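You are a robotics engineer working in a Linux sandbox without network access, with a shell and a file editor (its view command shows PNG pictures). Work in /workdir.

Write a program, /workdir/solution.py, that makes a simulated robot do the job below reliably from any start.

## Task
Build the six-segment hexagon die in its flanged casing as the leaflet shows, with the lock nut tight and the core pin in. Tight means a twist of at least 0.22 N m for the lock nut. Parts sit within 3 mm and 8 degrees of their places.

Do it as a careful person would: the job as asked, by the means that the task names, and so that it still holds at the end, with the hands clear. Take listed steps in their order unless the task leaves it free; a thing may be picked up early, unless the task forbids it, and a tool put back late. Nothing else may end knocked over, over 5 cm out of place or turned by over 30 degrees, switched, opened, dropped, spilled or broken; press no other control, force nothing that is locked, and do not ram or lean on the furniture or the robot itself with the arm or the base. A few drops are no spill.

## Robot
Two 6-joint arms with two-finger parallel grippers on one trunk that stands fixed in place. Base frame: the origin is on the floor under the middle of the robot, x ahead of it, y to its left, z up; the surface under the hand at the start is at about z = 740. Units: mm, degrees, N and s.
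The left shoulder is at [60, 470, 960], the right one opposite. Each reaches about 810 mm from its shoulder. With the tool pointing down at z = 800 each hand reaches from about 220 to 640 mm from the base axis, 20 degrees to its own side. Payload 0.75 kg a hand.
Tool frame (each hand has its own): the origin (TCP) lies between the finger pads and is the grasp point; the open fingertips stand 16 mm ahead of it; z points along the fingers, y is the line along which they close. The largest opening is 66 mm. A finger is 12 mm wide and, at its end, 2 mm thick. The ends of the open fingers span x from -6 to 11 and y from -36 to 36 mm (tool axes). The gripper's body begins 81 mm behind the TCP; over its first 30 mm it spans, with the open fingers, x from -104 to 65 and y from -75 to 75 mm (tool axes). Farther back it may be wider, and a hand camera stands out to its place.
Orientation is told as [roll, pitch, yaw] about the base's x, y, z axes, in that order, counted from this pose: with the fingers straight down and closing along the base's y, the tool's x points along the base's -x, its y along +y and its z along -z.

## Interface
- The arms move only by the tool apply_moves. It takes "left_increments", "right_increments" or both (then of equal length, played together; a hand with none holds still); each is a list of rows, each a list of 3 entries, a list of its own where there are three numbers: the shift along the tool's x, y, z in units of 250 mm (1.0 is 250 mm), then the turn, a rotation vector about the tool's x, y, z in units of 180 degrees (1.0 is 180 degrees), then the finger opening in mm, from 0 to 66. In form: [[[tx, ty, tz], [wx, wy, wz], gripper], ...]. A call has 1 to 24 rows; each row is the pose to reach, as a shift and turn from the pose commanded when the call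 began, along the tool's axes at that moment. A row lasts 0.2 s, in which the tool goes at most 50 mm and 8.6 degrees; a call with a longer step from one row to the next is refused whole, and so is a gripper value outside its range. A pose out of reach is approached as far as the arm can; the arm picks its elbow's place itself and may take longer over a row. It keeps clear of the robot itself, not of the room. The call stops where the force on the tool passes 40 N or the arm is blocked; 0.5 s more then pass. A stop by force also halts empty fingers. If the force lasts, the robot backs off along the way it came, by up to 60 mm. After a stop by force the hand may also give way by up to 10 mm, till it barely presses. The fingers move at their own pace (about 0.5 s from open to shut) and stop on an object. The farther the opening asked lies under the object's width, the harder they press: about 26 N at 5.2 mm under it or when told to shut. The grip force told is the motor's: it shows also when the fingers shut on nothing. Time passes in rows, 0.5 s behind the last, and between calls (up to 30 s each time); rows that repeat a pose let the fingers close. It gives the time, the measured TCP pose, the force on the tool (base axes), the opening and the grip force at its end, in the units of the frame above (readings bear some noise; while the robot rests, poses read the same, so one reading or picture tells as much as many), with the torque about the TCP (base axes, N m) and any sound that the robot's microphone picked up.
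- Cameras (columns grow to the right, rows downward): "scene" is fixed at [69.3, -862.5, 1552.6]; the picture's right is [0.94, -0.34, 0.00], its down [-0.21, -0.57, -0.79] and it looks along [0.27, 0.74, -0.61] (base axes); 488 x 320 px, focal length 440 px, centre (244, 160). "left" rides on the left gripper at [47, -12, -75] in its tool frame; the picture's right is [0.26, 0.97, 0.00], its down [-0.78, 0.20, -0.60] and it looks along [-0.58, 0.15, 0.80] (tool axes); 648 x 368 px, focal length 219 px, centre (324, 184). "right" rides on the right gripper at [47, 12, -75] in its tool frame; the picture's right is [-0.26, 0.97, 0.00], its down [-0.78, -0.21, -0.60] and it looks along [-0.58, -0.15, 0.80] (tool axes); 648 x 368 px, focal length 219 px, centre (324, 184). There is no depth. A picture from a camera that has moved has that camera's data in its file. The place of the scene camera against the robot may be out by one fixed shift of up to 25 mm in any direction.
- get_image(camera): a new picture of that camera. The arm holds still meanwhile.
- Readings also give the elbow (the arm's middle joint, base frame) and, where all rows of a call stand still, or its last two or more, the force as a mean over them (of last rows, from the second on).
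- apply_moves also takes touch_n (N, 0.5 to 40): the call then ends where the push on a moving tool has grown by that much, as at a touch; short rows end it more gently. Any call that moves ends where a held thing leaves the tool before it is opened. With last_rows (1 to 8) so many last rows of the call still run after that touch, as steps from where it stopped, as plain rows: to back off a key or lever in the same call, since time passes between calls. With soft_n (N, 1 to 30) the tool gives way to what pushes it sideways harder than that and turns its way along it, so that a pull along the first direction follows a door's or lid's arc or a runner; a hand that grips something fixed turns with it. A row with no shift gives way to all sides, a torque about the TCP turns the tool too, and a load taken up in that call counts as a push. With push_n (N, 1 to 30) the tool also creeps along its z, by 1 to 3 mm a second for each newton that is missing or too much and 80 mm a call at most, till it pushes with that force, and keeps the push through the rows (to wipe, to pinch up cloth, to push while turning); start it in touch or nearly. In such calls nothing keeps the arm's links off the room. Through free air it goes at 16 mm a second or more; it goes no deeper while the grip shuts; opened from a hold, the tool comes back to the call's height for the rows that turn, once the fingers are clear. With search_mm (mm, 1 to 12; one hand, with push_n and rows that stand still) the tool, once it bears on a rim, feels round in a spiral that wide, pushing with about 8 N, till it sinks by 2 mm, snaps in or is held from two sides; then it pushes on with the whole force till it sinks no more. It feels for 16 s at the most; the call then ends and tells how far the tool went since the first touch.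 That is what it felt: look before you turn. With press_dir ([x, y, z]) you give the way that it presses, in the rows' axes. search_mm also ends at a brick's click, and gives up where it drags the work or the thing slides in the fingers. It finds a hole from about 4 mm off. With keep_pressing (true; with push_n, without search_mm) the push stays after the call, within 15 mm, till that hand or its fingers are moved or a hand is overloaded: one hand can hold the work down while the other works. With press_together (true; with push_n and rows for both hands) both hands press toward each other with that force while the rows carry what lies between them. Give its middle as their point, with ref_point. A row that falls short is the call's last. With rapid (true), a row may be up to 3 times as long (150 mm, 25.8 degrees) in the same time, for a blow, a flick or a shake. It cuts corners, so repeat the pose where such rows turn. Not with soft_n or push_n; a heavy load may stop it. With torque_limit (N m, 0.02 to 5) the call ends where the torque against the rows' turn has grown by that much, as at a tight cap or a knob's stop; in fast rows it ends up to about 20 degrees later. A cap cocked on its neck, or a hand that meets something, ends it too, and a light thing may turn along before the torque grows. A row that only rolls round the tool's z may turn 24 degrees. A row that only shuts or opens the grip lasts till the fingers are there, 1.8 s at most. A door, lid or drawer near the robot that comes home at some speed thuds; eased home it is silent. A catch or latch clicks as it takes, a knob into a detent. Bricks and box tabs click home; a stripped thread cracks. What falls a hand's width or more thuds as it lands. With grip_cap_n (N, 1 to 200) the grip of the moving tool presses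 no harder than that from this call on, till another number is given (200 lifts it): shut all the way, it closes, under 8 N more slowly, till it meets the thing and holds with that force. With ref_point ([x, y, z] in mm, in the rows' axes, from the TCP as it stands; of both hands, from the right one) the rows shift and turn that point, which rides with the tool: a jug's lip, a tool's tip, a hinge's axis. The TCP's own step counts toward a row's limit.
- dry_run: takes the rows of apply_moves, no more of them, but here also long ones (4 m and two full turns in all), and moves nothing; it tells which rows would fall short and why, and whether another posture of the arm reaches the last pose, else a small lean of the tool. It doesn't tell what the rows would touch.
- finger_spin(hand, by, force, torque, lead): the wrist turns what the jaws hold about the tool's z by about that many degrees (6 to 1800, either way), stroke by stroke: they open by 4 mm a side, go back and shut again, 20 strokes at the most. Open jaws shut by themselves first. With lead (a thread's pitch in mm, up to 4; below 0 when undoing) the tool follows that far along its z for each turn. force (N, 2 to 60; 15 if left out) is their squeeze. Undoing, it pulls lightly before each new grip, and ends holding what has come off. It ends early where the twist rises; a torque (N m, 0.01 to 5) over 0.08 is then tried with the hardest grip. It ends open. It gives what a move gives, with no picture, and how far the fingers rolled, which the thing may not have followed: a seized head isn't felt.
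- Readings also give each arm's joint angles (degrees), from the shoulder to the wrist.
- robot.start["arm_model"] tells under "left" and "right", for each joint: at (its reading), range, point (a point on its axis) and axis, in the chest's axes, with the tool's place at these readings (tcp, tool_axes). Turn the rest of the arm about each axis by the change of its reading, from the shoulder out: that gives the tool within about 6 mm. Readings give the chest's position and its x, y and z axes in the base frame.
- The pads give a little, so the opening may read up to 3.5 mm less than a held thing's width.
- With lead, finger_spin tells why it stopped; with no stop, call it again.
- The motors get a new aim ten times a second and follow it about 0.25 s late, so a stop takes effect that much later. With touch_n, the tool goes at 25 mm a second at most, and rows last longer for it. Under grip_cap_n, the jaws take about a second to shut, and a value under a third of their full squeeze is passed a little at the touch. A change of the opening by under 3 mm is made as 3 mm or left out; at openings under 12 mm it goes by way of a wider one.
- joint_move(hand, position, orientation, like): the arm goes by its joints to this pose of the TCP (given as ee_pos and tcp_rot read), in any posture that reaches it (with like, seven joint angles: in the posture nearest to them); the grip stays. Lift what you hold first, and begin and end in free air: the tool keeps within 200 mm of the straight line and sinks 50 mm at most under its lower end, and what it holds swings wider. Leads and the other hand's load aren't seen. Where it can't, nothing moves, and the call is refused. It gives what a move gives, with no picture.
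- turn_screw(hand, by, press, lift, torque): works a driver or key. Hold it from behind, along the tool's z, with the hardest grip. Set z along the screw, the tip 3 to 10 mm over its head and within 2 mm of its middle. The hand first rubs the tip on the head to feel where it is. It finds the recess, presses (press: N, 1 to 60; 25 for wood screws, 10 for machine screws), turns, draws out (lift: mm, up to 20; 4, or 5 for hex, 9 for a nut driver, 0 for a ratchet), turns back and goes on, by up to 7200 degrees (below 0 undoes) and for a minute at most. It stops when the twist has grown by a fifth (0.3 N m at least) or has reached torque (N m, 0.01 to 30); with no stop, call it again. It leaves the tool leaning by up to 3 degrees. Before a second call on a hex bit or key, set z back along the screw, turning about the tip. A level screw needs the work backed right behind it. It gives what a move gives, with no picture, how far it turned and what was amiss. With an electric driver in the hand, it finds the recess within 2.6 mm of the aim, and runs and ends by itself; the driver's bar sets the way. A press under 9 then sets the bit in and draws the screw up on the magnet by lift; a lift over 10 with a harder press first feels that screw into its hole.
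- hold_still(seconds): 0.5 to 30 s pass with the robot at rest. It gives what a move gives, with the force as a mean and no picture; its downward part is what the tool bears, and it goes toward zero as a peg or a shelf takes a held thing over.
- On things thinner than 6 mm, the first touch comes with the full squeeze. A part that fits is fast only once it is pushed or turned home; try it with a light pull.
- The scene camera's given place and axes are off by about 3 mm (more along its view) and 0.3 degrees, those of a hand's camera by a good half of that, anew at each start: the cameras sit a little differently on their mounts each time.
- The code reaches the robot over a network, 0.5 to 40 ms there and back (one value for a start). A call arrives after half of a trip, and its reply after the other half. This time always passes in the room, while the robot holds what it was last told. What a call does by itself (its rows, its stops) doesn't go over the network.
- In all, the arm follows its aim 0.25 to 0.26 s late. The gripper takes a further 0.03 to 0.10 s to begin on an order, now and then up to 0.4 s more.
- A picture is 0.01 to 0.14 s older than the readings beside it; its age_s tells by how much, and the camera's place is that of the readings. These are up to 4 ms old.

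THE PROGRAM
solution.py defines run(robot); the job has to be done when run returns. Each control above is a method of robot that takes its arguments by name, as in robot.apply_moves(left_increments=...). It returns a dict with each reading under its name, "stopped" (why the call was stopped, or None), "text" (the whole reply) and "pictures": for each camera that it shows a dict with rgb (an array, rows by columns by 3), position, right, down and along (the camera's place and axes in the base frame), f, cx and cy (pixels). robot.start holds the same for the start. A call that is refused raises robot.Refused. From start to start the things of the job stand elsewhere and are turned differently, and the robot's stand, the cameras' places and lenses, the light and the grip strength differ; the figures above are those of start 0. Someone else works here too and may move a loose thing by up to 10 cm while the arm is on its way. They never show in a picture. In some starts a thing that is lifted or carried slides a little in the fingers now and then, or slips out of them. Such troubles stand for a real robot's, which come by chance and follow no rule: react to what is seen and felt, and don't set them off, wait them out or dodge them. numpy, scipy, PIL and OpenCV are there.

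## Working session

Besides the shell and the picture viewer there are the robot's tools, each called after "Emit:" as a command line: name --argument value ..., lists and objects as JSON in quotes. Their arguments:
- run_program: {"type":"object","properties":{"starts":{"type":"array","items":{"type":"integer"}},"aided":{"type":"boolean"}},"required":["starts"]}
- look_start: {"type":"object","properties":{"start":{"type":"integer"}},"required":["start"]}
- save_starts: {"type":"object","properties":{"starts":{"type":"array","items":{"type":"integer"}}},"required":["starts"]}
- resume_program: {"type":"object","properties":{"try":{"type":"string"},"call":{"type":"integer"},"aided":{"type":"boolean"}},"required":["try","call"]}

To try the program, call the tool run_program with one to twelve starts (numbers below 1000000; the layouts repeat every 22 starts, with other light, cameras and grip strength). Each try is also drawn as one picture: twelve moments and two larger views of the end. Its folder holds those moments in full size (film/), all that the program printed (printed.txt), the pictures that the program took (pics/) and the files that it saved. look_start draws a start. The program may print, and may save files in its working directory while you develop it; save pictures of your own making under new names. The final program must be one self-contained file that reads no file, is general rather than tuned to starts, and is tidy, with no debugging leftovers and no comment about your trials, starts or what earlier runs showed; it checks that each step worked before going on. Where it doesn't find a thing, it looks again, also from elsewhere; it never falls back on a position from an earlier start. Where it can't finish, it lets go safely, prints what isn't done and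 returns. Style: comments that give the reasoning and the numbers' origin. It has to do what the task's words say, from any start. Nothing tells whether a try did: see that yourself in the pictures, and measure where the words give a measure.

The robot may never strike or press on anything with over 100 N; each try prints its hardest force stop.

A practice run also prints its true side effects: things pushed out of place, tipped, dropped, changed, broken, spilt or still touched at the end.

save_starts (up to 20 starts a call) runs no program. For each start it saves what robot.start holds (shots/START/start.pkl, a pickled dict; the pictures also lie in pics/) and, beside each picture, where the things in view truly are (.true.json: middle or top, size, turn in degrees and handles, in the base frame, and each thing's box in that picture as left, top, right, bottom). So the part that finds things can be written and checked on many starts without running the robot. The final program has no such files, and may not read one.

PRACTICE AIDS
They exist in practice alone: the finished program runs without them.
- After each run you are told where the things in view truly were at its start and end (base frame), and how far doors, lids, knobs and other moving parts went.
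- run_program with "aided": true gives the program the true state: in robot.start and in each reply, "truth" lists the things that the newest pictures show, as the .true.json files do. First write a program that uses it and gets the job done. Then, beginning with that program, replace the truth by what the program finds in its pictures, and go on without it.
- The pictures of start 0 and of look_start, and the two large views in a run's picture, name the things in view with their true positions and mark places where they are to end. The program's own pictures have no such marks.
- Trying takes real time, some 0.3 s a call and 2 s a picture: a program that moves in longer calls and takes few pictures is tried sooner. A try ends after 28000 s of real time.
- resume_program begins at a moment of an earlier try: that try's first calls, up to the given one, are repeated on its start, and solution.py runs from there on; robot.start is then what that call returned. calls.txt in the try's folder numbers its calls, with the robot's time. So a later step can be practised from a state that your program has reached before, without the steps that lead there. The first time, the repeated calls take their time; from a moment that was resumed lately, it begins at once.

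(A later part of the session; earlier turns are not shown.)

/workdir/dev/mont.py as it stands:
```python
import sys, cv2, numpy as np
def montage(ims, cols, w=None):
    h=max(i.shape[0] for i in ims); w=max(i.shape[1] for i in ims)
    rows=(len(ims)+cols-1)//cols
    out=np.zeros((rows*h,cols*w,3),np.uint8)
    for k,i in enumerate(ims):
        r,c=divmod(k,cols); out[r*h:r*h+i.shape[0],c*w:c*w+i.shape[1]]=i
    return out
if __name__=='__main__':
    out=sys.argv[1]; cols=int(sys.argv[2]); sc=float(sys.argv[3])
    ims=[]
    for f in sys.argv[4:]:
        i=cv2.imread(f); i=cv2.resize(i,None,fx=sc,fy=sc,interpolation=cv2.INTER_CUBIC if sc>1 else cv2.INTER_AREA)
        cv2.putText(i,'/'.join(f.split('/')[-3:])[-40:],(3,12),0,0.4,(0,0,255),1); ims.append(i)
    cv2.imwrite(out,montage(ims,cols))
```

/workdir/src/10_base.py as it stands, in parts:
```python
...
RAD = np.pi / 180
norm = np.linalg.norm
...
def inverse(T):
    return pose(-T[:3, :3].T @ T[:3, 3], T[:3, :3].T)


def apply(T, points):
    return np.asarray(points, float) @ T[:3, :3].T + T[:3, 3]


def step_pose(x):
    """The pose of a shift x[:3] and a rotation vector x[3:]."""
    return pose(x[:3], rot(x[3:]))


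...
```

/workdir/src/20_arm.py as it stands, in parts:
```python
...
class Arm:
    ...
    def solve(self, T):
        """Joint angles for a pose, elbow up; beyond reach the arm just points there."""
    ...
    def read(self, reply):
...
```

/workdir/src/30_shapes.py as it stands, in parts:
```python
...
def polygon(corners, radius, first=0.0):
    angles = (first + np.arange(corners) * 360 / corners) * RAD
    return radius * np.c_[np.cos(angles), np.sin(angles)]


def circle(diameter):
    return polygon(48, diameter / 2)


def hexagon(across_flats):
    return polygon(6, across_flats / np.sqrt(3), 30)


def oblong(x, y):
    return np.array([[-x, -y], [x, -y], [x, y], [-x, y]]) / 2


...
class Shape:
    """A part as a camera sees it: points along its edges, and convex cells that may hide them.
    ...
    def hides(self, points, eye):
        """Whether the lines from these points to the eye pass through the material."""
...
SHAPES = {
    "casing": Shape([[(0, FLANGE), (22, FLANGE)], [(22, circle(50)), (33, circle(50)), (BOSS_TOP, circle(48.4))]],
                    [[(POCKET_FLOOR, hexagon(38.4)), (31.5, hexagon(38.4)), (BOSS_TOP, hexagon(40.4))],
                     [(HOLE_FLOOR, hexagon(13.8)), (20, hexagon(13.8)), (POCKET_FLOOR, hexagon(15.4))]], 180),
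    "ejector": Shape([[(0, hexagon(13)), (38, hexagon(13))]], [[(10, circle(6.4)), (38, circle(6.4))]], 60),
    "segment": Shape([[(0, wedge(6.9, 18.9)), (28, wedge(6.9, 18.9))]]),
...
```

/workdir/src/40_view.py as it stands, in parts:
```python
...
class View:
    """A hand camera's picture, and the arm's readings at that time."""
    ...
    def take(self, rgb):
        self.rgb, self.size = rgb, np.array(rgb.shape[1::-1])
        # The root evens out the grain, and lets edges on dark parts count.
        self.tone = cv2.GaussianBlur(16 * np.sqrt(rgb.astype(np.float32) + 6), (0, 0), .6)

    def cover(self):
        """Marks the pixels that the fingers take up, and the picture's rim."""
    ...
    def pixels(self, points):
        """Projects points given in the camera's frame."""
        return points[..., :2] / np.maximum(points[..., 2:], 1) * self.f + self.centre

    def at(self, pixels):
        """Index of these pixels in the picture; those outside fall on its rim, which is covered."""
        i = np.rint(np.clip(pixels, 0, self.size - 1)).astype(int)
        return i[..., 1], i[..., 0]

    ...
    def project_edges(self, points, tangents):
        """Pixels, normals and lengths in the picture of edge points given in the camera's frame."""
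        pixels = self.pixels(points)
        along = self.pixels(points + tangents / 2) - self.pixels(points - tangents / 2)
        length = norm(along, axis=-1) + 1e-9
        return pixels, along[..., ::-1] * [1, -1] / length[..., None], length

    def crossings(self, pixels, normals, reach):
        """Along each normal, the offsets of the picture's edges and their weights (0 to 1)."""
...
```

View /workdir/runs/011_start0/film.png

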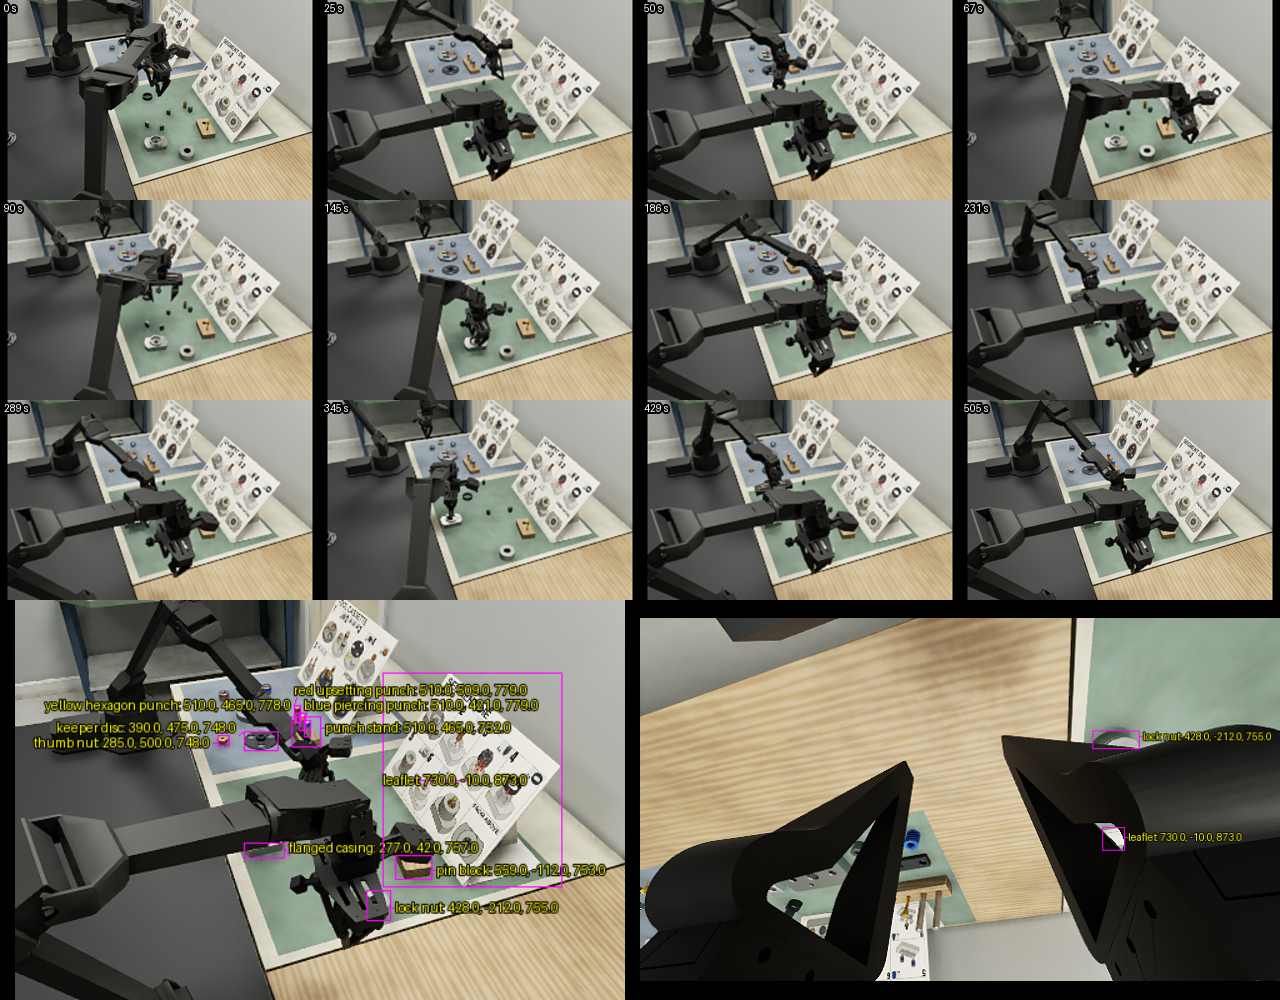

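```bash
cd /workdir; sed -n '121,$p' runs/011_start0/log.txt | grep -v -e 'confirm' -e 'fingers' -e 'mv [0-9]* miss' | sed -e 's/ [a-z]* 0.00 d0.[0-9]//g' -e 's/  */ /g' | cut -c1-150 | head -110; python3 dev/ov.py 011 4 240,30,420,190 22 22p 32 33 35 35p
```

```text
 159 276s > inspect (v36,v37,v38) segment@[324.9 -9.4 754.0]
 159 276s adj v38 tool [-0.0 0.1 -0.2 0.0 0.0 -0.0] seg 0.84 d0.8
 159 276s < seek segment@[324.4 -9.1 754.0] 
 159 276s > pick left segment@[324.4 -9.1 754.0] grip(lean 0 w 12)
 163 286s adj v39 tool [ 0.5 -0.2 -0.9 -0.0 -0.0 0.0] seg 0.85 d0.0 seg 0.80 d0.1 cas 0.88 d0.1 seg 0.56 d0.6
 165 288s adj v40 tool [ 0.1 -0.2 -1.0 0.1 0.1 0.1] seg 0.83 d0.0 seg 0.81 d0.1 cas 0.88 d0.1 seg 0.58 d1.2
 167 291s mv 15 c miss [ 0.1 0.9 -0.2 0.1 -0.1 -0.1] F [ 1.1 -1.7 -0.4]
 169 294s < pick True 
 169 294s > insert left [12.9 0.0 22.0] y0 50 34.00 27.83
 173 300s adj v41 tool [ 0.5 -0.0 1.0 0.0 -0.1 -0.0] eje 0.76 d0.1 cas 0.74 d0.4 seg* 0.87 d2.9
 173 300s held [ 0.3 0.5 28.8 -2.1 1.9 -89.7] open 10.9
 175 302s adj v42 tool [ 0.0 0.1 0.7 0.0 -0.1 0.0] eje 0.77 d0.1 cas 0.74 d0.1 seg* 0.80 d0.6
 175 302s held [ 0.1 0.6 29.4 -1.9 1.9 -89.7] open 10.9
 177 305s mv 18 c miss [ 0.2 0.7 -0.9 0.0 -0.2 0.0] F [ 1.0 -0.8 -1.1]
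 178 307s mv 8 c miss [ 0.6 -0.5 0.0 -0.1 -0.2 0.0] F [ 0.6 0.1 -0.6]
 178 307s > sink left [251.0 37.7 809.7] y90 2
 179 309s mv 9 c miss [-0.8 0.8 -0.7 0.1 0.0 -0.1] F [ 1.8 -2.2 -0.9]
 179 309s < sink True [-0.8 0.8 -0.7 0.1 0.0 -0.1]
 179 309s > sink left [251.0 37.7 809.5] y90 2
 180 310s mv 1 c miss [-0.8 1.0 -0.4 0.4 0.0 -0.0] F [ 0.4 -1.0 -1.3]
 180 310s < sink True [-0.8 1.0 -0.4 0.4 0.0 -0.0]
 180 310s > let_go left [12.9 0.0 22.0] y0 5
 182 314s mv 22 c miss [ 0.1 0.5 -0.4 0.1 -0.0 -0.0] F [ 0.5 -0.9 -0.3]
 184 315s adj v43 tool [ 0.1 0.2 0.6 0.0 -0.1 0.0] eje 0.82 d0.1 cas 0.73 d0.4 seg 0.45 d2.1
 184 315s CHECKPOINT 184 slack 0.26 0.73 0.35 0.11 0.14 0.22 0.35 0.64 0.27 0.11 0.09 0.23
 184 315s > build segment
 184 315s > pick right segment@[373.8 -48.0 754.0] grip(lean 0 w 12)
 191 330s adj v44 tool [ 0.1 -0.2 -0.0 -0.0 0.2 0.1] seg 0.65 d0.0 seg 0.78 d0.4 cas 0.67 d0.7
 193 332s adj v45 tool [ 0.1 -0.6 0.3 -0.1 0.2 0.2] seg 0.69 d0.0 seg 0.74 d0.2 cas 0.67 d0.4
 195 336s mv 13 c miss [ 0.4 0.9 0.2 0.1 0.1 -0.0] F [-1.7 -1.7 1.3]
 197 339s < pick True 
 197 339s > insert right [ 6.5 11.2 22.0] y60 50 34.00 28.15
 202 348s adj v46 tool [-0.4 -0.1 0.7 -0.0 -0.1 -0.0] eje 0.80 d0.1 seg* 0.84 d3.4 cas 0.72 d0.8 seg 0.49 d1.3
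 202 348s held [ -1.3 -0.5 31.0 1.9 -1.2 -90.1] open 10.9
 204 350s adj v47 tool [-0.2 -0.1 0.7 0.0 -0.1 -0.0] eje 0.78 d0.1 seg* 0.82 d1.4 cas 0.70 d0.3 seg 0.38 d0.6
 204 350s held [ -1.5 -0.8 32.1 1.5 -0.7 -90.1] open 10.9
 206 354s mv 17 c miss [-1.1 -1.6 0.4 -0.2 0.2 0.0] F [ 1.0 2.1 -0.7]
 207 355s mv 6 c miss [-0.8 1.4 0.2 0.1 -0.0 0.0] F [-0.9 -1.7 -0.1]
 207 355s > sink right [261.3 27.1 812.5] y150 2
 208 357s mv 9 c miss [-1.1 0.3 -0.1 0.0 0.0 0.0] F [-0.1 -0.1 -0.6]
 208 357s < sink True [-1.1 0.3 -0.1 0.0 0.0 0.0]
 208 357s > let_go right [ 6.5 11.2 22.0] y60 5
 210 361s mv 22 c miss [ 0.1 -0.2 3.6 0.2 -0.2 0.1] F [ 1.8 4.0 -0.6]
 212 362s adj v48 tool [-0.1 -0.1 0.3 -0.0 0.1 0.0] eje 0.71 d0.1 seg 0.84 d0.7 cas 0.70 d0.2 seg 0.61 d0.1
 212 362s CHECKPOINT 212 slack 0.26 0.73 0.35 0.11 0.14 0.22 0.36 0.68 0.29 0.09 0.09 0.26
 212 362s > build segment
 212 362s > pick left segment@[443.5 36.8 753.9] grip(lean 0 w 12)
 218 375s adj v49 tool [-0.2 -0.0 -0.2 0.1 -0.0 -0.0] seg 0.71 d0.6 seg 0.72 d0.0
 220 376s adj v50 tool [-0.2 -0.1 -0.4 0.0 0.0 -0.0] seg 0.74 d0.2 seg 0.73 d0.0
 223 381s mv 15 c miss [ 1.1 -0.7 -0.1 -0.2 -0.2 0.0] F [-2.5 3.9 -0.4]
 226 386s < pick True 
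 226 386s > insert left [-6.4 11.2 22.0] y120 50 34.00 29.13
 231 396s adj v51 tool [ 0.2 -0.4 0.5 -0.0 0.1 0.0] eje 0.79 d0.1 seg* 0.77 d0.9 seg 0.66 d0.2 cas 0.76 d0.8 seg 0.34 d0.4
 231 396s held [-0.9 0.3 25.5 -0.7 -0.4 90.0] open 10.9
 233 398s adj v52 tool [-0.1 0.3 0.3 -0.1 0.1 0.0] eje 0.79 d0.2 seg* 0.74 d0.2 seg 0.71 d0.1 cas 0.73 d0.6 seg 0.37 d0.3
 233 398s held [-0.8 0.4 25.6 -0.5 -0.1 90.0] open 10.9
 234 399s mv 17 c miss [ 0.8 -0.3 -0.3 -0.2 -0.0 -0.1] F [-1.2 0.6 -0.4]
 235 401s mv 7 c miss [-0.1 0.1 1.2 -0.0 0.1 -0.2] F [ 0.4 -0.5 -0.9]
 235 401s > sink left [268.7 27.0 807.0] y30 2
 236 402s mv 7 c miss [ 0.1 0.8 -1.9 0.3 0.0 -0.1] F [-0.7 1.0 2.3]
 236 402s < sink True [ 0.1 0.8 -1.9 0.3 0.0 -0.1]
 236 402s > let_go left [-6.4 11.2 22.0] y120 5
 238 406s mv 22 c miss [ 0.3 -0.7 0.4 0.1 0.0 -0.0] F [ 0.5 -0.1 -0.2]
 240 407s adj v53 tool [-0.0 0.0 0.5 -0.0 0.0 0.0] eje 0.82 d0.1 seg 0.71 d0.5 seg 0.68 d0.1 cas 0.74 d0.1 seg 0.51 d0.1
 240 407s CHECKPOINT 240 slack 0.26 0.75 0.35 0.11 0.15 0.22 0.35 0.69 0.29 0.09 0.09 0.26
 240 407s > build segment
 240 407s > pick left segment@[450.5 227.1 754.0] grip(lean 0 w 12)
 244 414s adj v54 tool [ 0.4 -0.1 -0.4 -0.0 -0.0 -0.0] rin 0.77 d0.1 seg 0.62 d0.1 seg 0.75 d0.7
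 246 416s adj v55 tool [ 0.6 -0.1 -0.5 -0.0 0.1 -0.0] rin 0.77 d0.0 seg 0.69 d0.0 seg 0.78 d0.2
 248 419s mv 14 c miss [ 0.7 -0.6 1.6 -0.3 -0.3 0.2] F [-0.9 0.7 -1.0]
 251 424s < pick True 
 251 424s > insert left [-12.9 -0.0 22.0] y180 50 34.00 28.86
 255 430s adj v56 tool [-0.3 0.2 1.0 0.0 -0.0 -0.0] eje 0.79 d0.1 seg 0.76 d0.2 seg* 0.86 d1.6 seg 0.77 d0.1 cas 0.76 d0.8 seg 0.50 d0.1
 255 430s held [-0.4 0.2 26.8 -0.8 -0.8 90.2] open 10.9
 257 432s adj v57 tool [-0.0 0.1 0.9 0.0 0.0 0.0] eje 0.74 d0.0 seg 0.66 d0.1 seg* 0.89 d0.2 seg 0.78 d0.1 cas 0.73 d0.1 seg 0.54 d0.1
 257 432s held [-0.5 0.2 26.9 -0.8 -0.9 90.2] open 10.9
 258 434s mv 16 c miss [ 0.6 -0.5 -0.7 0.1 -0.0 0.1] F [-1.7 1.5 -1.3]
 259 436s mv 7 c miss [-1.5 1.2 1.9 0.2 0.1 0.0] F [ 1.2 -3.0 -1.7]
 259 436s > sink left [277.2 36.4 808.0] y90 2
 260 437s mv 6 c miss [ 0.3 0.7 -0.8 0.0 -0.1 0.0] F [-0.6 1.9 -0.2]
 260 437s < sink True [ 0.3 0.7 -0.8 0.0 -0.1 0.0]
 260 437s > let_go left [-12.9 -0.0 22.0] y180 5
 262 441s mv 22 c miss [-0.8 1.4 -0.3 0.3 0.2 -0.0] F [ 1.0 -0.8 0.1]
 264 442s adj v58 tool [-0.0 0.3 1.2 0.1 0.0 0.0] eje 0.82 d0.0 seg 0.78 d0.3 seg 0.78 d1.0 seg 0.78 d0.1 cas 0.70 d0.4 seg 0.54 d0.1
 264 442s CHECKPOINT 264 slack 0.25 0.75 0.36 0.10 0.15 0.20 0.35 0.69 0.29 0.09 0.09 0.26
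 264 442s > build segment
 264 442s > pick left segment@[509.0 278.4 754.0] grip(lean 0 w 12)
 269 451s adj v59 tool [ 0.1 -0.1 -0.3 -0.0 -0.1 0.0] seg 0.71 d0.5
 271 453s adj v60 tool [-0.0 0.1 -0.3 0.1 0.0 -0.0] seg 0.68 d0.3
 273 456s mv 13 c miss [ 1.1 -0.2 0.3 -0.1 -0.2 -0.2] F [-0.4 -0.3 0.6]
 277 463s < pick True 
 277 463s > insert left [ -6.4 -11.2 22.0] y-120 50 34.00 28.42
 281 470s adj v61 tool [ 0.1 0.0 0.8 -0.1 0.0 -0.0] eje 0.84 d0.1 seg* 0.84 d0.8 seg 0.73 d0.2 seg 0.72 d0.4 seg 0.79 d0.1 cas 0.78 d0.3 seg 0.61 d0.2
 281 470s held [-0.1 0.3 26.3 -1.0 -0.9 90.2] open 10.9
 283 472s adj v62 tool [ 0.1 -0.0 1.0 -0.0 0.1 0.0] eje 0.90 d0.1 seg* 0.83 d0.7 seg 0.70 d0.1 seg 0.65 d0.1 seg 0.84 d0.2 cas 0.81 d0.2 seg 0.52 d0.1
 283 472s held [-0.1 0.3 26.9 -0.6 -0.5 90.4] open 10.9
 284 474s mv 16 c miss [-1.4 2.3 -1.6 0.2 0.3 0.0] F [ 0.8 -1.3 -1.3]
 285 476s mv 7 c miss [-0.3 0.9 -2.2 0.1 0.2 -0.1] F [0.3 2.2 0.1]
 285 476s > sink left [274.2 49.1 807.6] y150 2
 286 477s mv 11 c miss [-0.9 1.4 -1.0 0.1 0.2 -0.1] F [-0.2 -0.2 -0.2]
 286 477s < sink True [-0.9 1.4 -1.0 0.1 0.2 -0.1]
 286 477s > let_go left [ -6.4 -11.2 22.0] y-120 5
 288 481s mv 22 c miss [-1.3 1.5 -1.8 0.5 0.4 0.2] F [ 1.4 -1.2 0.6]
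 290 483s adj v63 tool [-0.0 0.0 0.3 -0.1 -0.1 0.0] eje 0.92 d0.0 seg 0.85 d2.6 seg 0.66 d0.1 seg 0.56 d0.6 seg 0.85 d0.1 cas 0.81 d0.2 seg 0.52 d0.1
 290 483s CHECKPOINT 290 slack 0.25 0.76 0.36 0.10 0.15 0.20 0.35 0.69 0.29 0.09 0.09 0.26
 290 483s > build segment
 290 483s > hand_on segment@[543.2 20.4 753.8]
 290 483s > pick left segment@[543.2 20.4 753.8] grip(lean 30 w 12)
 294 489s adj v64 tool [ 0.6 -0.0 -2.2 0.3 0.3 0.0] seg 0.89 d1.1 pin 0.21 d0.0 blo 0.64 d0.1
 296 491s adj v65 tool [ 0.6 0.5 -1.5 0.2 0.2 -0.0] seg 0.85 d0.7 blo 0.74 d0.1
```

View /workdir/v/a.png

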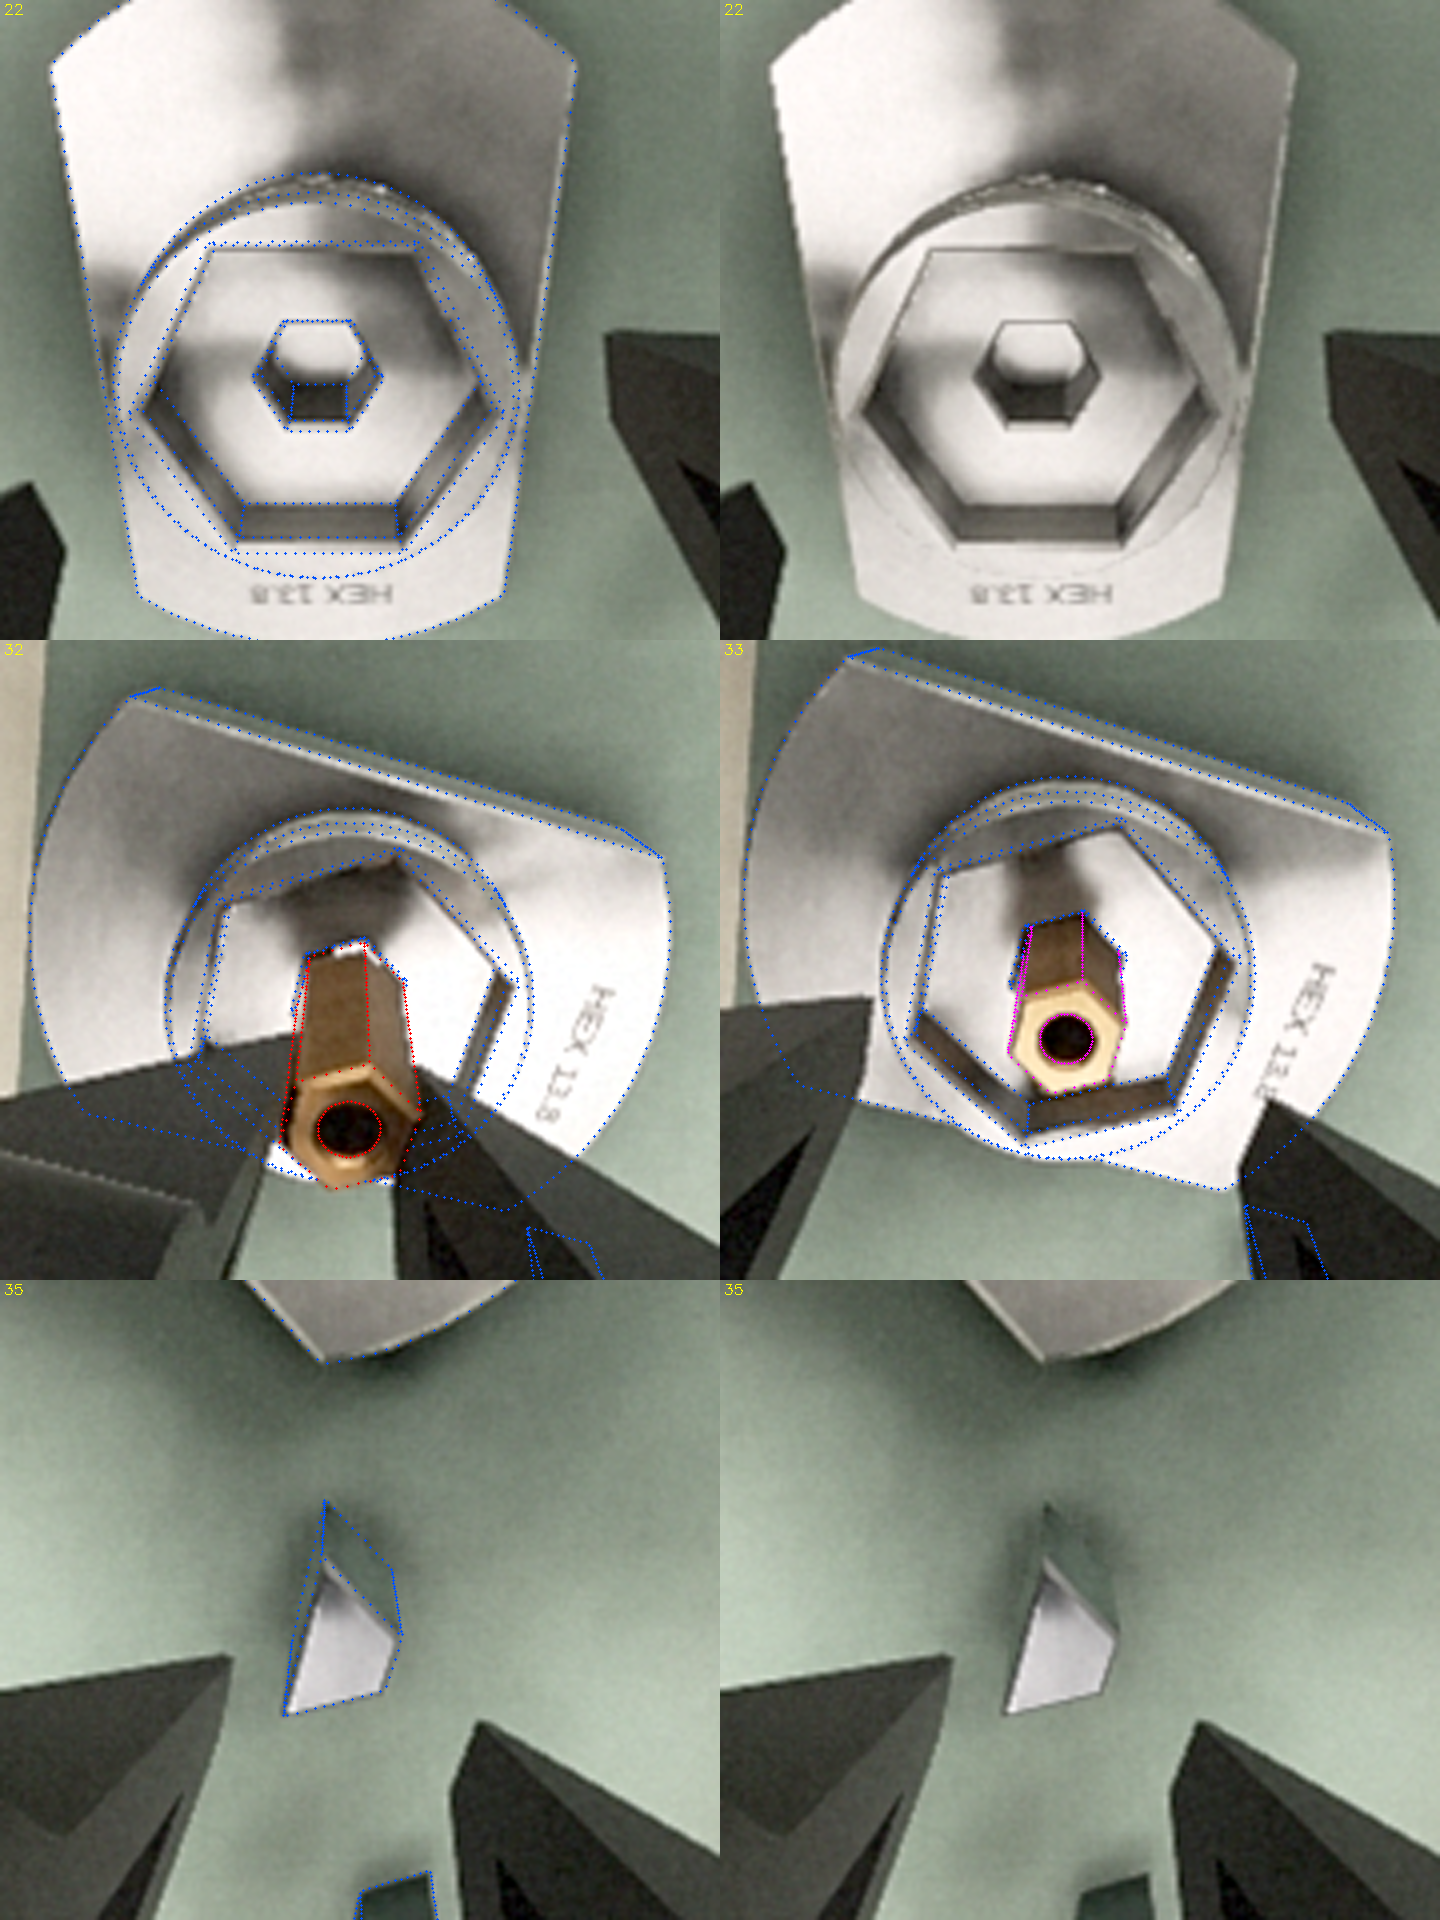

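```bash
cd /workdir; tail -22 runs/011_start0/log.txt | cut -c1-140 | grep -v '^ *File\|^    [a-z(]' | head -12; python3 dev/ov.py 011 5 275,70,375,170 47p 47 57p 57 62p 63p 63 53p 48p
```

```text
             ~^^^^^^^^^^^^^^^
    ~~~~~~~~~~^^^^^^^^^^^^^^^^^^^
                                            ~~~~~~~~~~~~~^^^^^^^^^^^^
             ~^^^^^^^^^^^^^^^
    ~~~~~~~~^^^^^^^^^^^^^^^^^^^^^^^^^^^^^^
                                ~~~~~^^^^^^^^^^^^^^^^^^^^^^
<run_path>.Trouble: out of the left arm's reach
```

View /workdir/v/a.png

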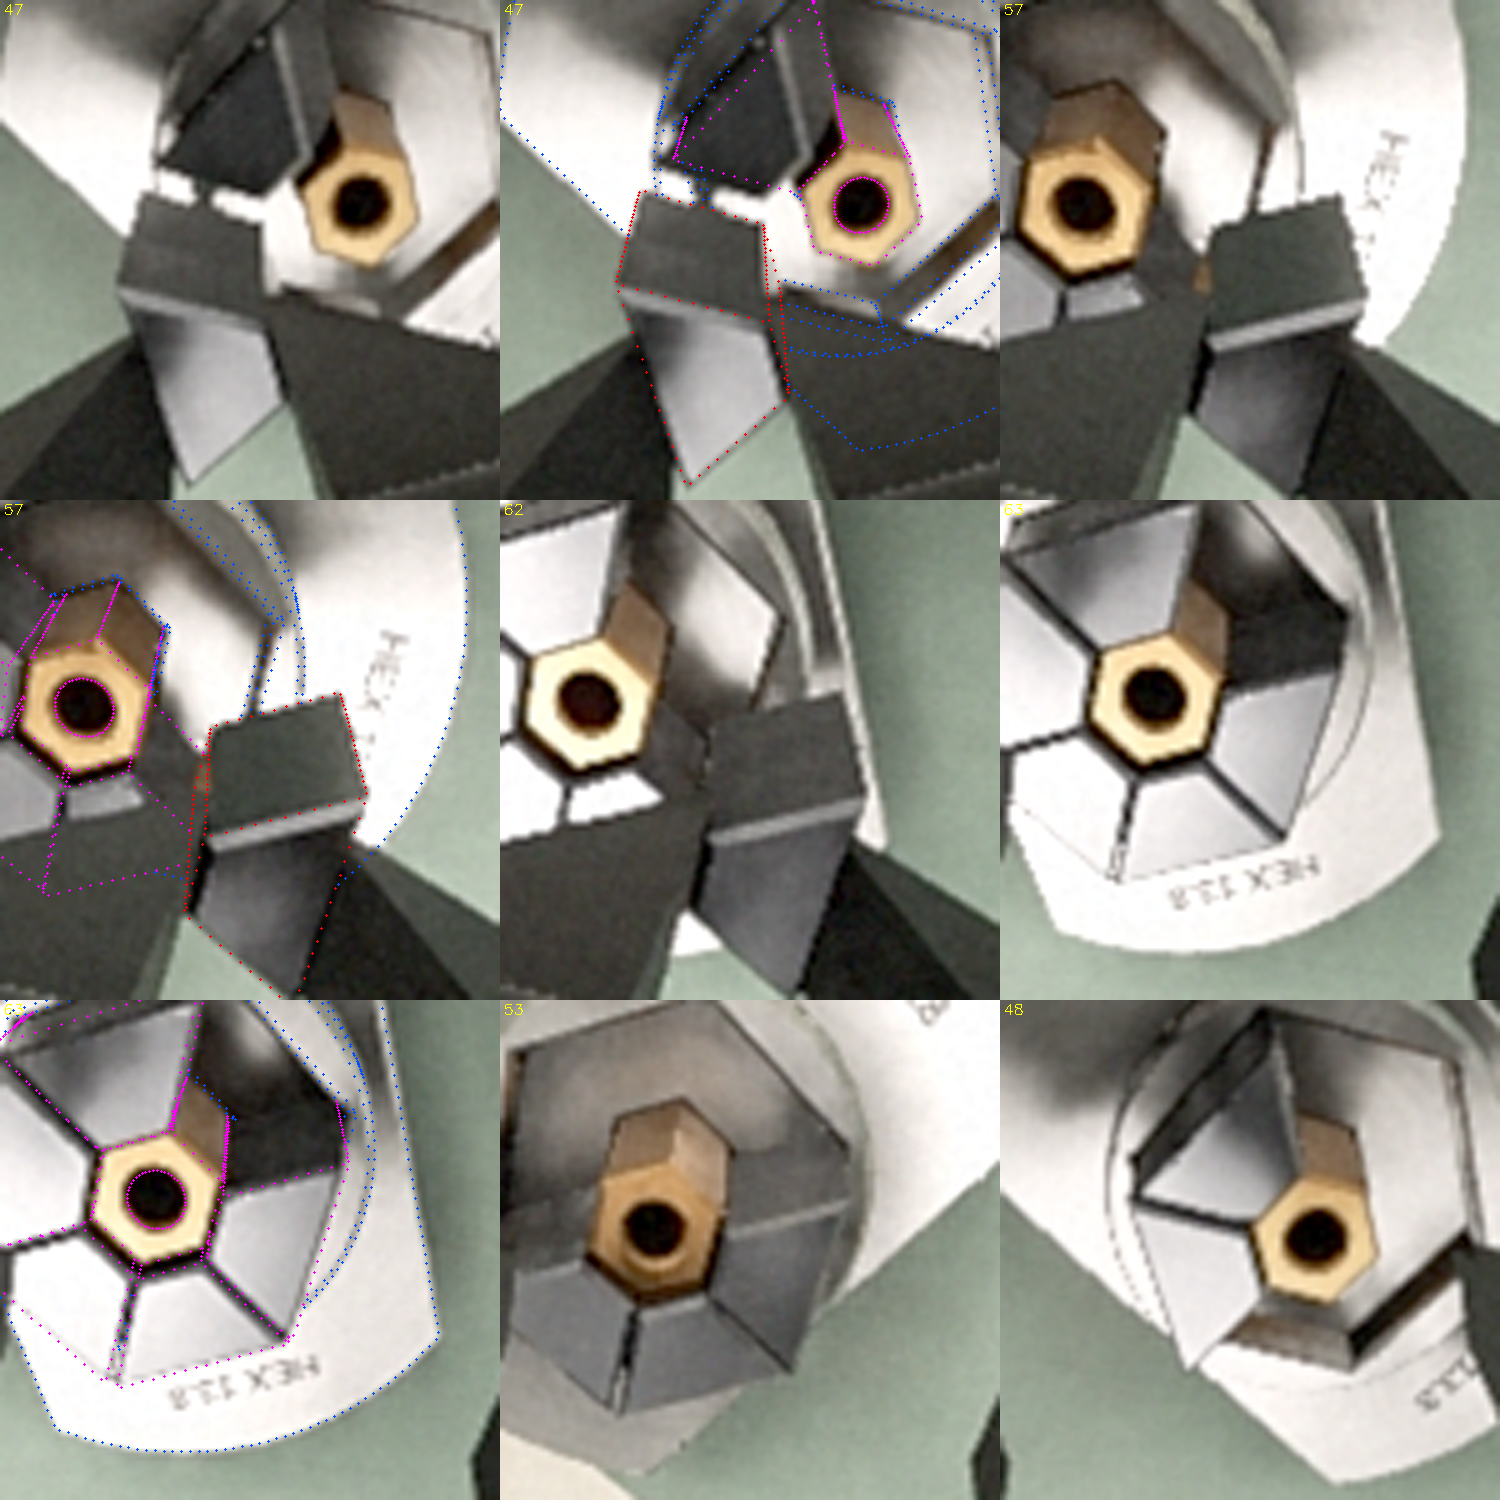

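```bash
cd /workdir; grep -n -A14 'pick left segment@\[543' runs/011_start0/log.txt | tail -9 | cut -c1-150; cat > dev/dims.py <<'E'
# parametric fit of part dimensions to saved views
exec(open('/workdir/dev/lib.py').read())
def inset(o,d):
    e=np.roll(o,-1,0)-o; n=np.c_[e[:,1],-e[:,0]]/norm(e,axis=1)[:,None]; m=np.roll(n,1,0)
    return o-d*(n+m)/(1+(n*m).sum(1))[:,None]
def wedge2(t,wi,wo): return np.array([[-t/2,-wi/2],[t/2,-wo/2],[t/2,wo/2],[-t/2,wi/2]])
def flange(d,w):
    e=polygon(72,d/2,2.5); e=e[np.abs(polygon(72,46,2.5)[:,1])<27]; f=np.r_[e,oblong(2*np.sqrt(d*d/4-w*w/4),w)]; return f[np.argsort(np.arctan2(f[:,1],f[:,0]))]
M={
'segment':(dict(t=(12,.3),wi=(7.4,.5),wo=(21.2,.5),H=(28,.02),c1=(.6,.5),h1=(2.5,1),c0=(.6,.5),h0=(2.5,1)),
  lambda p:Shape([[(0,inset(wedge2(p.t,p.wi,p.wo),p.c0)),(p.h0,wedge2(p.t,p.wi,p.wo)),(p.H-p.h1,wedge2(p.t,p.wi,p.wo)),(p.H,inset(wedge2(p.t,p.wi,p.wo),p.c1))]])),
'ejector':(dict(a=(13,.3),H=(38,.02),c1=(.5,.5),h1=(2,1),c0=(.5,.5),h0=(2,1),b=(6,1),b1=(8,1),hb=(2,1)),
  lambda p:Shape([[(0,hexagon(p.a-2*p.c0)),(p.h0,hexagon(p.a)),(p.H-p.h1,hexagon(p.a)),(p.H,hexagon(p.a-2*p.c1))]],[[(10,circle(p.b)),(p.H-p.hb,circle(p.b)),(p.H,circle(p.b1))]])),
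'casing':(dict(D=(92,.05),W=(58,.05),hf=(22,1),cf=(.7,.5),B=(50,1),Bt=(48.4,1),H=(34,.05),pf=(22,1),P=(38.4,.5),Pt=(39.2,.7),ph=(2.5,1),hb=(7,1),A=(13.8,.4),At=(15,.7),ah=(2,1)),
  lambda p:Shape([[(0,flange(p.D,p.W)),(p.hf-p.cf,flange(p.D,p.W)),(p.hf,flange(p.D-2*p.cf,p.W-2*p.cf))],[(p.hf,circle(p.B)),(p.H-1,circle(p.B)),(p.H,circle(p.Bt))]],
     [[(p.pf,hexagon(p.P)),(p.H-p.ph,hexagon(p.P)),(p.H,hexagon(p.Pt))],[(p.hb,hexagon(p.A)),(p.pf-p.ah,hexagon(p.A)),(p.pf,hexagon(p.At))]])),
'ring':(dict(D=(49,.3),H=(16,.05),c=(.6,.5),P=(38.6,.5),Pt=(40,.7),ph=(2.5,1),Pb=(40,.7),bh=(2.5,1)),
  lambda p:Shape([[(0,circle(p.D)),(p.H-p.c,circle(p.D)),(p.H,circle(p.D-2*p.c))]],[[(0,hexagon(p.Pb)),(p.bh,hexagon(p.P)),(p.H-p.ph,hexagon(p.P)),(p.H,hexagon(p.Pt))]])),
'nut':(dict(D=(58,.3),H=(30,.05),c=(1,.7),h=(1,.7),d=(25,1),t=(4,2)),
  lambda p:Shape([[(0,circle(p.D)),(p.H-p.h,circle(p.D)),(p.H,circle(p.D-2*p.c))]],[[(0,circle(51)),(p.H-p.t,circle(51))],[(p.H-p.t,circle(p.d)),(p.H,circle(p.d))]])),
'pin':(dict(D=(12,.3),H=(66,.05),hh=(13,2),d=(6,1),c=(.7,.5),tip=(4,1),th=(2,1)),
  lambda p:Shape([[(0,circle(p.tip)),(p.th,circle(p.d)),(p.H-p.hh,circle(p.d))],[(p.H-p.hh,circle(p.D)),(p.H-p.c,circle(p.D)),(p.H,circle(p.D-2*p.c))]])),
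}
import types
kind=sys.argv[1]; pri,make=M[kind]; names=list(pri); x0=np.array([v[0] for v in pri.values()],float)+.0123; sg=np.array([v[1] for v in pri.values()]); x=x0.copy()
mk=lambda x: make(types.SimpleNamespace(**dict(zip(names,x))))
obs=[]
for r in sys.argv[2:]:
  for f in sorted(glob.glob('/workdir/runs/%s*/v*.pkl'%r)):
    d=pickle.load(open(f,'rb')); v=View.__new__(View); v.f=d['f']; v.centre=d['c']; v.T=d['T']; v.opening=d['opening']; v.arm=types.SimpleNamespace(mount=d['mount']); v.take(d['rgb']); v.cover()
    for k,T,par in d['things']:
        m=apply(inverse(v.T)@T,SHAPES[k].middle)
        if k==kind and par!='Thing' and norm(m)<200 and m[2]>30 and not v.covered[v.at(v.pixels(m+0))]*(par!='Arm'):
            others=[(SHAPES[k2],T2) for k2,T2,_ in d['things'] if T2 is not T and norm(T2[:3,3]-T[:3,3])<90]
            obs.append([v,T.copy(),np.zeros(6),np.array([3,3,.7,.15,.15,5]) if par!='Arm' else np.array([1,1,2,2,2,2.]),others])
obs=obs[::max(1,len(obs)//70)]; print(len(obs),'observations')
for it,width in enumerate((1.5,1.2,1,.8,.7,.6,.6,.5,.5,.5,.5,.5)):
    sh=mk(x); dP=[]
    for d in np.eye(len(x)):
        P=mk(x+d*1e-5).points; dP.append((P-sh.points)/1e-5 if len(P)==len(sh.points) else 0*sh.points)
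    dP=np.array(dP); H=np.diag(sg**-2.); g=-(x-x0)/sg**2; S=[]; sup=[]
    for v,T,tot,ps,others in obs:
        C=inverse(v.T)@T; eye=inverse(C)[:3,3]; rays=eye-sh.points
        i=np.flatnonzero((rays*sh.faces).sum(1)*(rays*sh.next_faces).sum(1)<=0); i=i[~sh.hides(sh.points[i],eye)]
        for s2,T2 in others: B=inverse(T2)@T; i=i[~s2.hides(apply(B,sh.points[i]),apply(B,eye))]
        px,nr,ln=v.project_edges(apply(C,sh.points[i]),sh.tangents[i]@C[:3,:3].T); ok=v.covered[v.at(px)]==0; i=i[ok]; px=px[ok]; nr=nr[ok]; ln=ln[ok]
        if len(i)<10: S.append(None); continue
        pts=sh.points[i]; out=(nr*(px-v.centre)).sum(1)/v.f; push=np.c_[nr,-out]*v.f/apply(C,pts)[:,2:]@C[:3,:3]
        J=np.c_[push,np.cross(pts,push)*RAD]; K=(dP[:,i]*push).sum(2).T
        off,st=v.crossings(px,nr,np.ceil(2.5*width+1)); pull=st*np.exp(-.5*(off/width)**2); w=np.minimum(ln/3,1)/.36*pull.sum(1)/(pull.sum(1)+.25); goal=(pull*off).sum(1)/(pull.sum(1)+1e-9)
        A=(J.T*w)@J+np.diag(ps**-2.); B=(J.T*w)@K; a=(J.T*w)@goal-tot/ps**2; Ai=np.linalg.inv(A)
        H+=(K.T*w)@K-B.T@Ai@B; g+=(K.T*w)@goal-B.T@Ai@a; S.append((Ai,B,a)); sup.append(ln@(st*(abs(off)<1.1)).max(1)/ln.sum())
    dx=np.linalg.solve(H,g); x=x+dx
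    x=np.maximum(x,.05)
    for o,s in zip(obs,S):
        if s: st=s[0]@(s[2]-s[1]@dx); o[1]=o[1]@step_pose(st); o[2]+=st
    if it%4==3: print(' '.join('%s=%.2f'%a for a in zip(names,x)),'sup %.2f'%np.mean(sup),'dz %.2f'%np.mean([o[2][2] for o in obs if o[3][2]<1]))
print(np.sqrt(np.diag(np.linalg.inv(H))))
E
for k in segment ejector casing; do python3 dev/dims.py $k 011; done
```

```text
301- 296  491s     > confirm (v65) segment@[543.2  21.5 753.8]
302- 296  491s      adj v65 tool [ 0.6  0.5 -1.5  0.2  0.2 -0.0] seg 0.85 d0.7 blo 0.74 d0.1
303- 296  491s     < confirm True 
304- 297  493s     mv 6 miss [ 1.0 -0.1 -0.8 -0.1 -0.0 -0.1] F [-2.8  4.0  0.1]
305- 298  495s     mv 15 c miss [-0.1  0.5 -1.3  0.1  0.0  0.0] F [-2.1  2.8  0.4]
306- 299  496s     mv 1 miss [ 0.3 -0.2  1.0 -0.0 -0.1  0.0] F [-1.7  1.8 -0.6]
307- 300  498s     fingers 0 -> 10.7 26.2
308- 301  499s     mv 26 miss [ 0.6 -0.5  3.8 -0.2 -0.3  0.1] F [ 2.2 -2.5 -0.4]
309- 301  499s    < pick True 
35 observations
t=11.68 wi=7.19 wo=20.96 H=28.01 c1=0.11 h1=0.13 c0=0.91 h0=1.16 sup 0.85 dz -0.13
t=11.76 wi=7.30 wo=21.03 H=28.01 c1=0.05 h1=0.05 c0=1.13 h0=1.25 sup 0.83 dz -0.07
t=11.79 wi=7.28 wo=21.04 H=28.01 c1=0.05 h1=0.05 c0=1.14 h0=1.29 sup 0.83 dz -0.07
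[ 0.03  0.06  0.06  0.02  0.02  0.04  0.15  0.10]
8 observations
a=13.24 H=38.01 c1=0.22 h1=0.40 c0=0.51 h0=1.03 b=7.37 b1=6.50 hb=1.15 sup 0.81 dz 0.08
a=13.30 H=38.01 c1=0.05 h1=0.05 c0=0.89 h0=1.43 b=6.96 b1=6.35 hb=0.72 sup 0.82 dz 0.05
a=13.31 H=38.01 c1=0.05 h1=0.05 c0=0.96 h0=1.51 b=7.02 b1=6.34 hb=0.76 sup 0.82 dz 0.06
[ 0.05  0.02  0.03  0.07  0.23  0.21  0.43  0.08  0.30]
24 observations
D=91.91 W=58.20 hf=22.11 cf=0.05 B=49.78 Bt=48.64 H=34.07 pf=21.59 P=38.88 Pt=38.93 ph=0.58 hb=6.74 A=14.69 At=14.80 ah=0.11 sup 0.83 dz 0.19
D=91.87 W=58.36 hf=21.58 cf=0.05 B=49.83 Bt=48.22 H=34.09 pf=20.97 P=39.05 Pt=39.15 ph=0.43 hb=6.18 A=14.93 At=14.99 ah=0.05 sup 0.83 dz 0.53
D=91.84 W=58.37 hf=21.71 cf=0.05 B=49.95 Bt=48.11 H=34.07 pf=20.85 P=39.29 Pt=39.33 ph=0.11 hb=6.30 A=15.01 At=15.00 ah=0.05 sup 0.83 dz 0.38
[ 0.04  0.03  0.06  0.01  0.03  0.03  0.05  0.08  0.03  0.03  0.06  0.25  0.05  0.05  0.12]
```

```bash
cd /workdir; python3 - <<'E'
exec(open('/workdir/dev/lib.py').read())
ims=[]
for n,kind in ((65,'segment'),(60,'segment'),(50,'segment'),(45,'segment'),(27,'ejector'),(26,'ejector'),(30,'ejector'),(42,'segment')):
    d=pickle.load(open('runs/011_start0/v%03d.pkl'%n,'rb'))
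    P=[apply(inverse(d['T'])@T,SHAPES[k].middle) for k,T,_ in d['things'] if k==kind]; p=min(P,key=lambda p:norm(p-[0,-20,100])); u=(p[:2]/p[2]*d['f']+d['c']).round().astype(int)
    im=d['rgb'][u[1]-34:u[1]+40,u[0]-25:u[0]+25,::-1]; im=(255*(im/255.)**.6).astype(np.uint8); ims.append(cv2.resize(im,None,fx=7,fy=7,interpolation=cv2.INTER_LANCZOS4))
cv2.imwrite('v/a.png',montage(ims,4))
E
```

```text
(no output)
```

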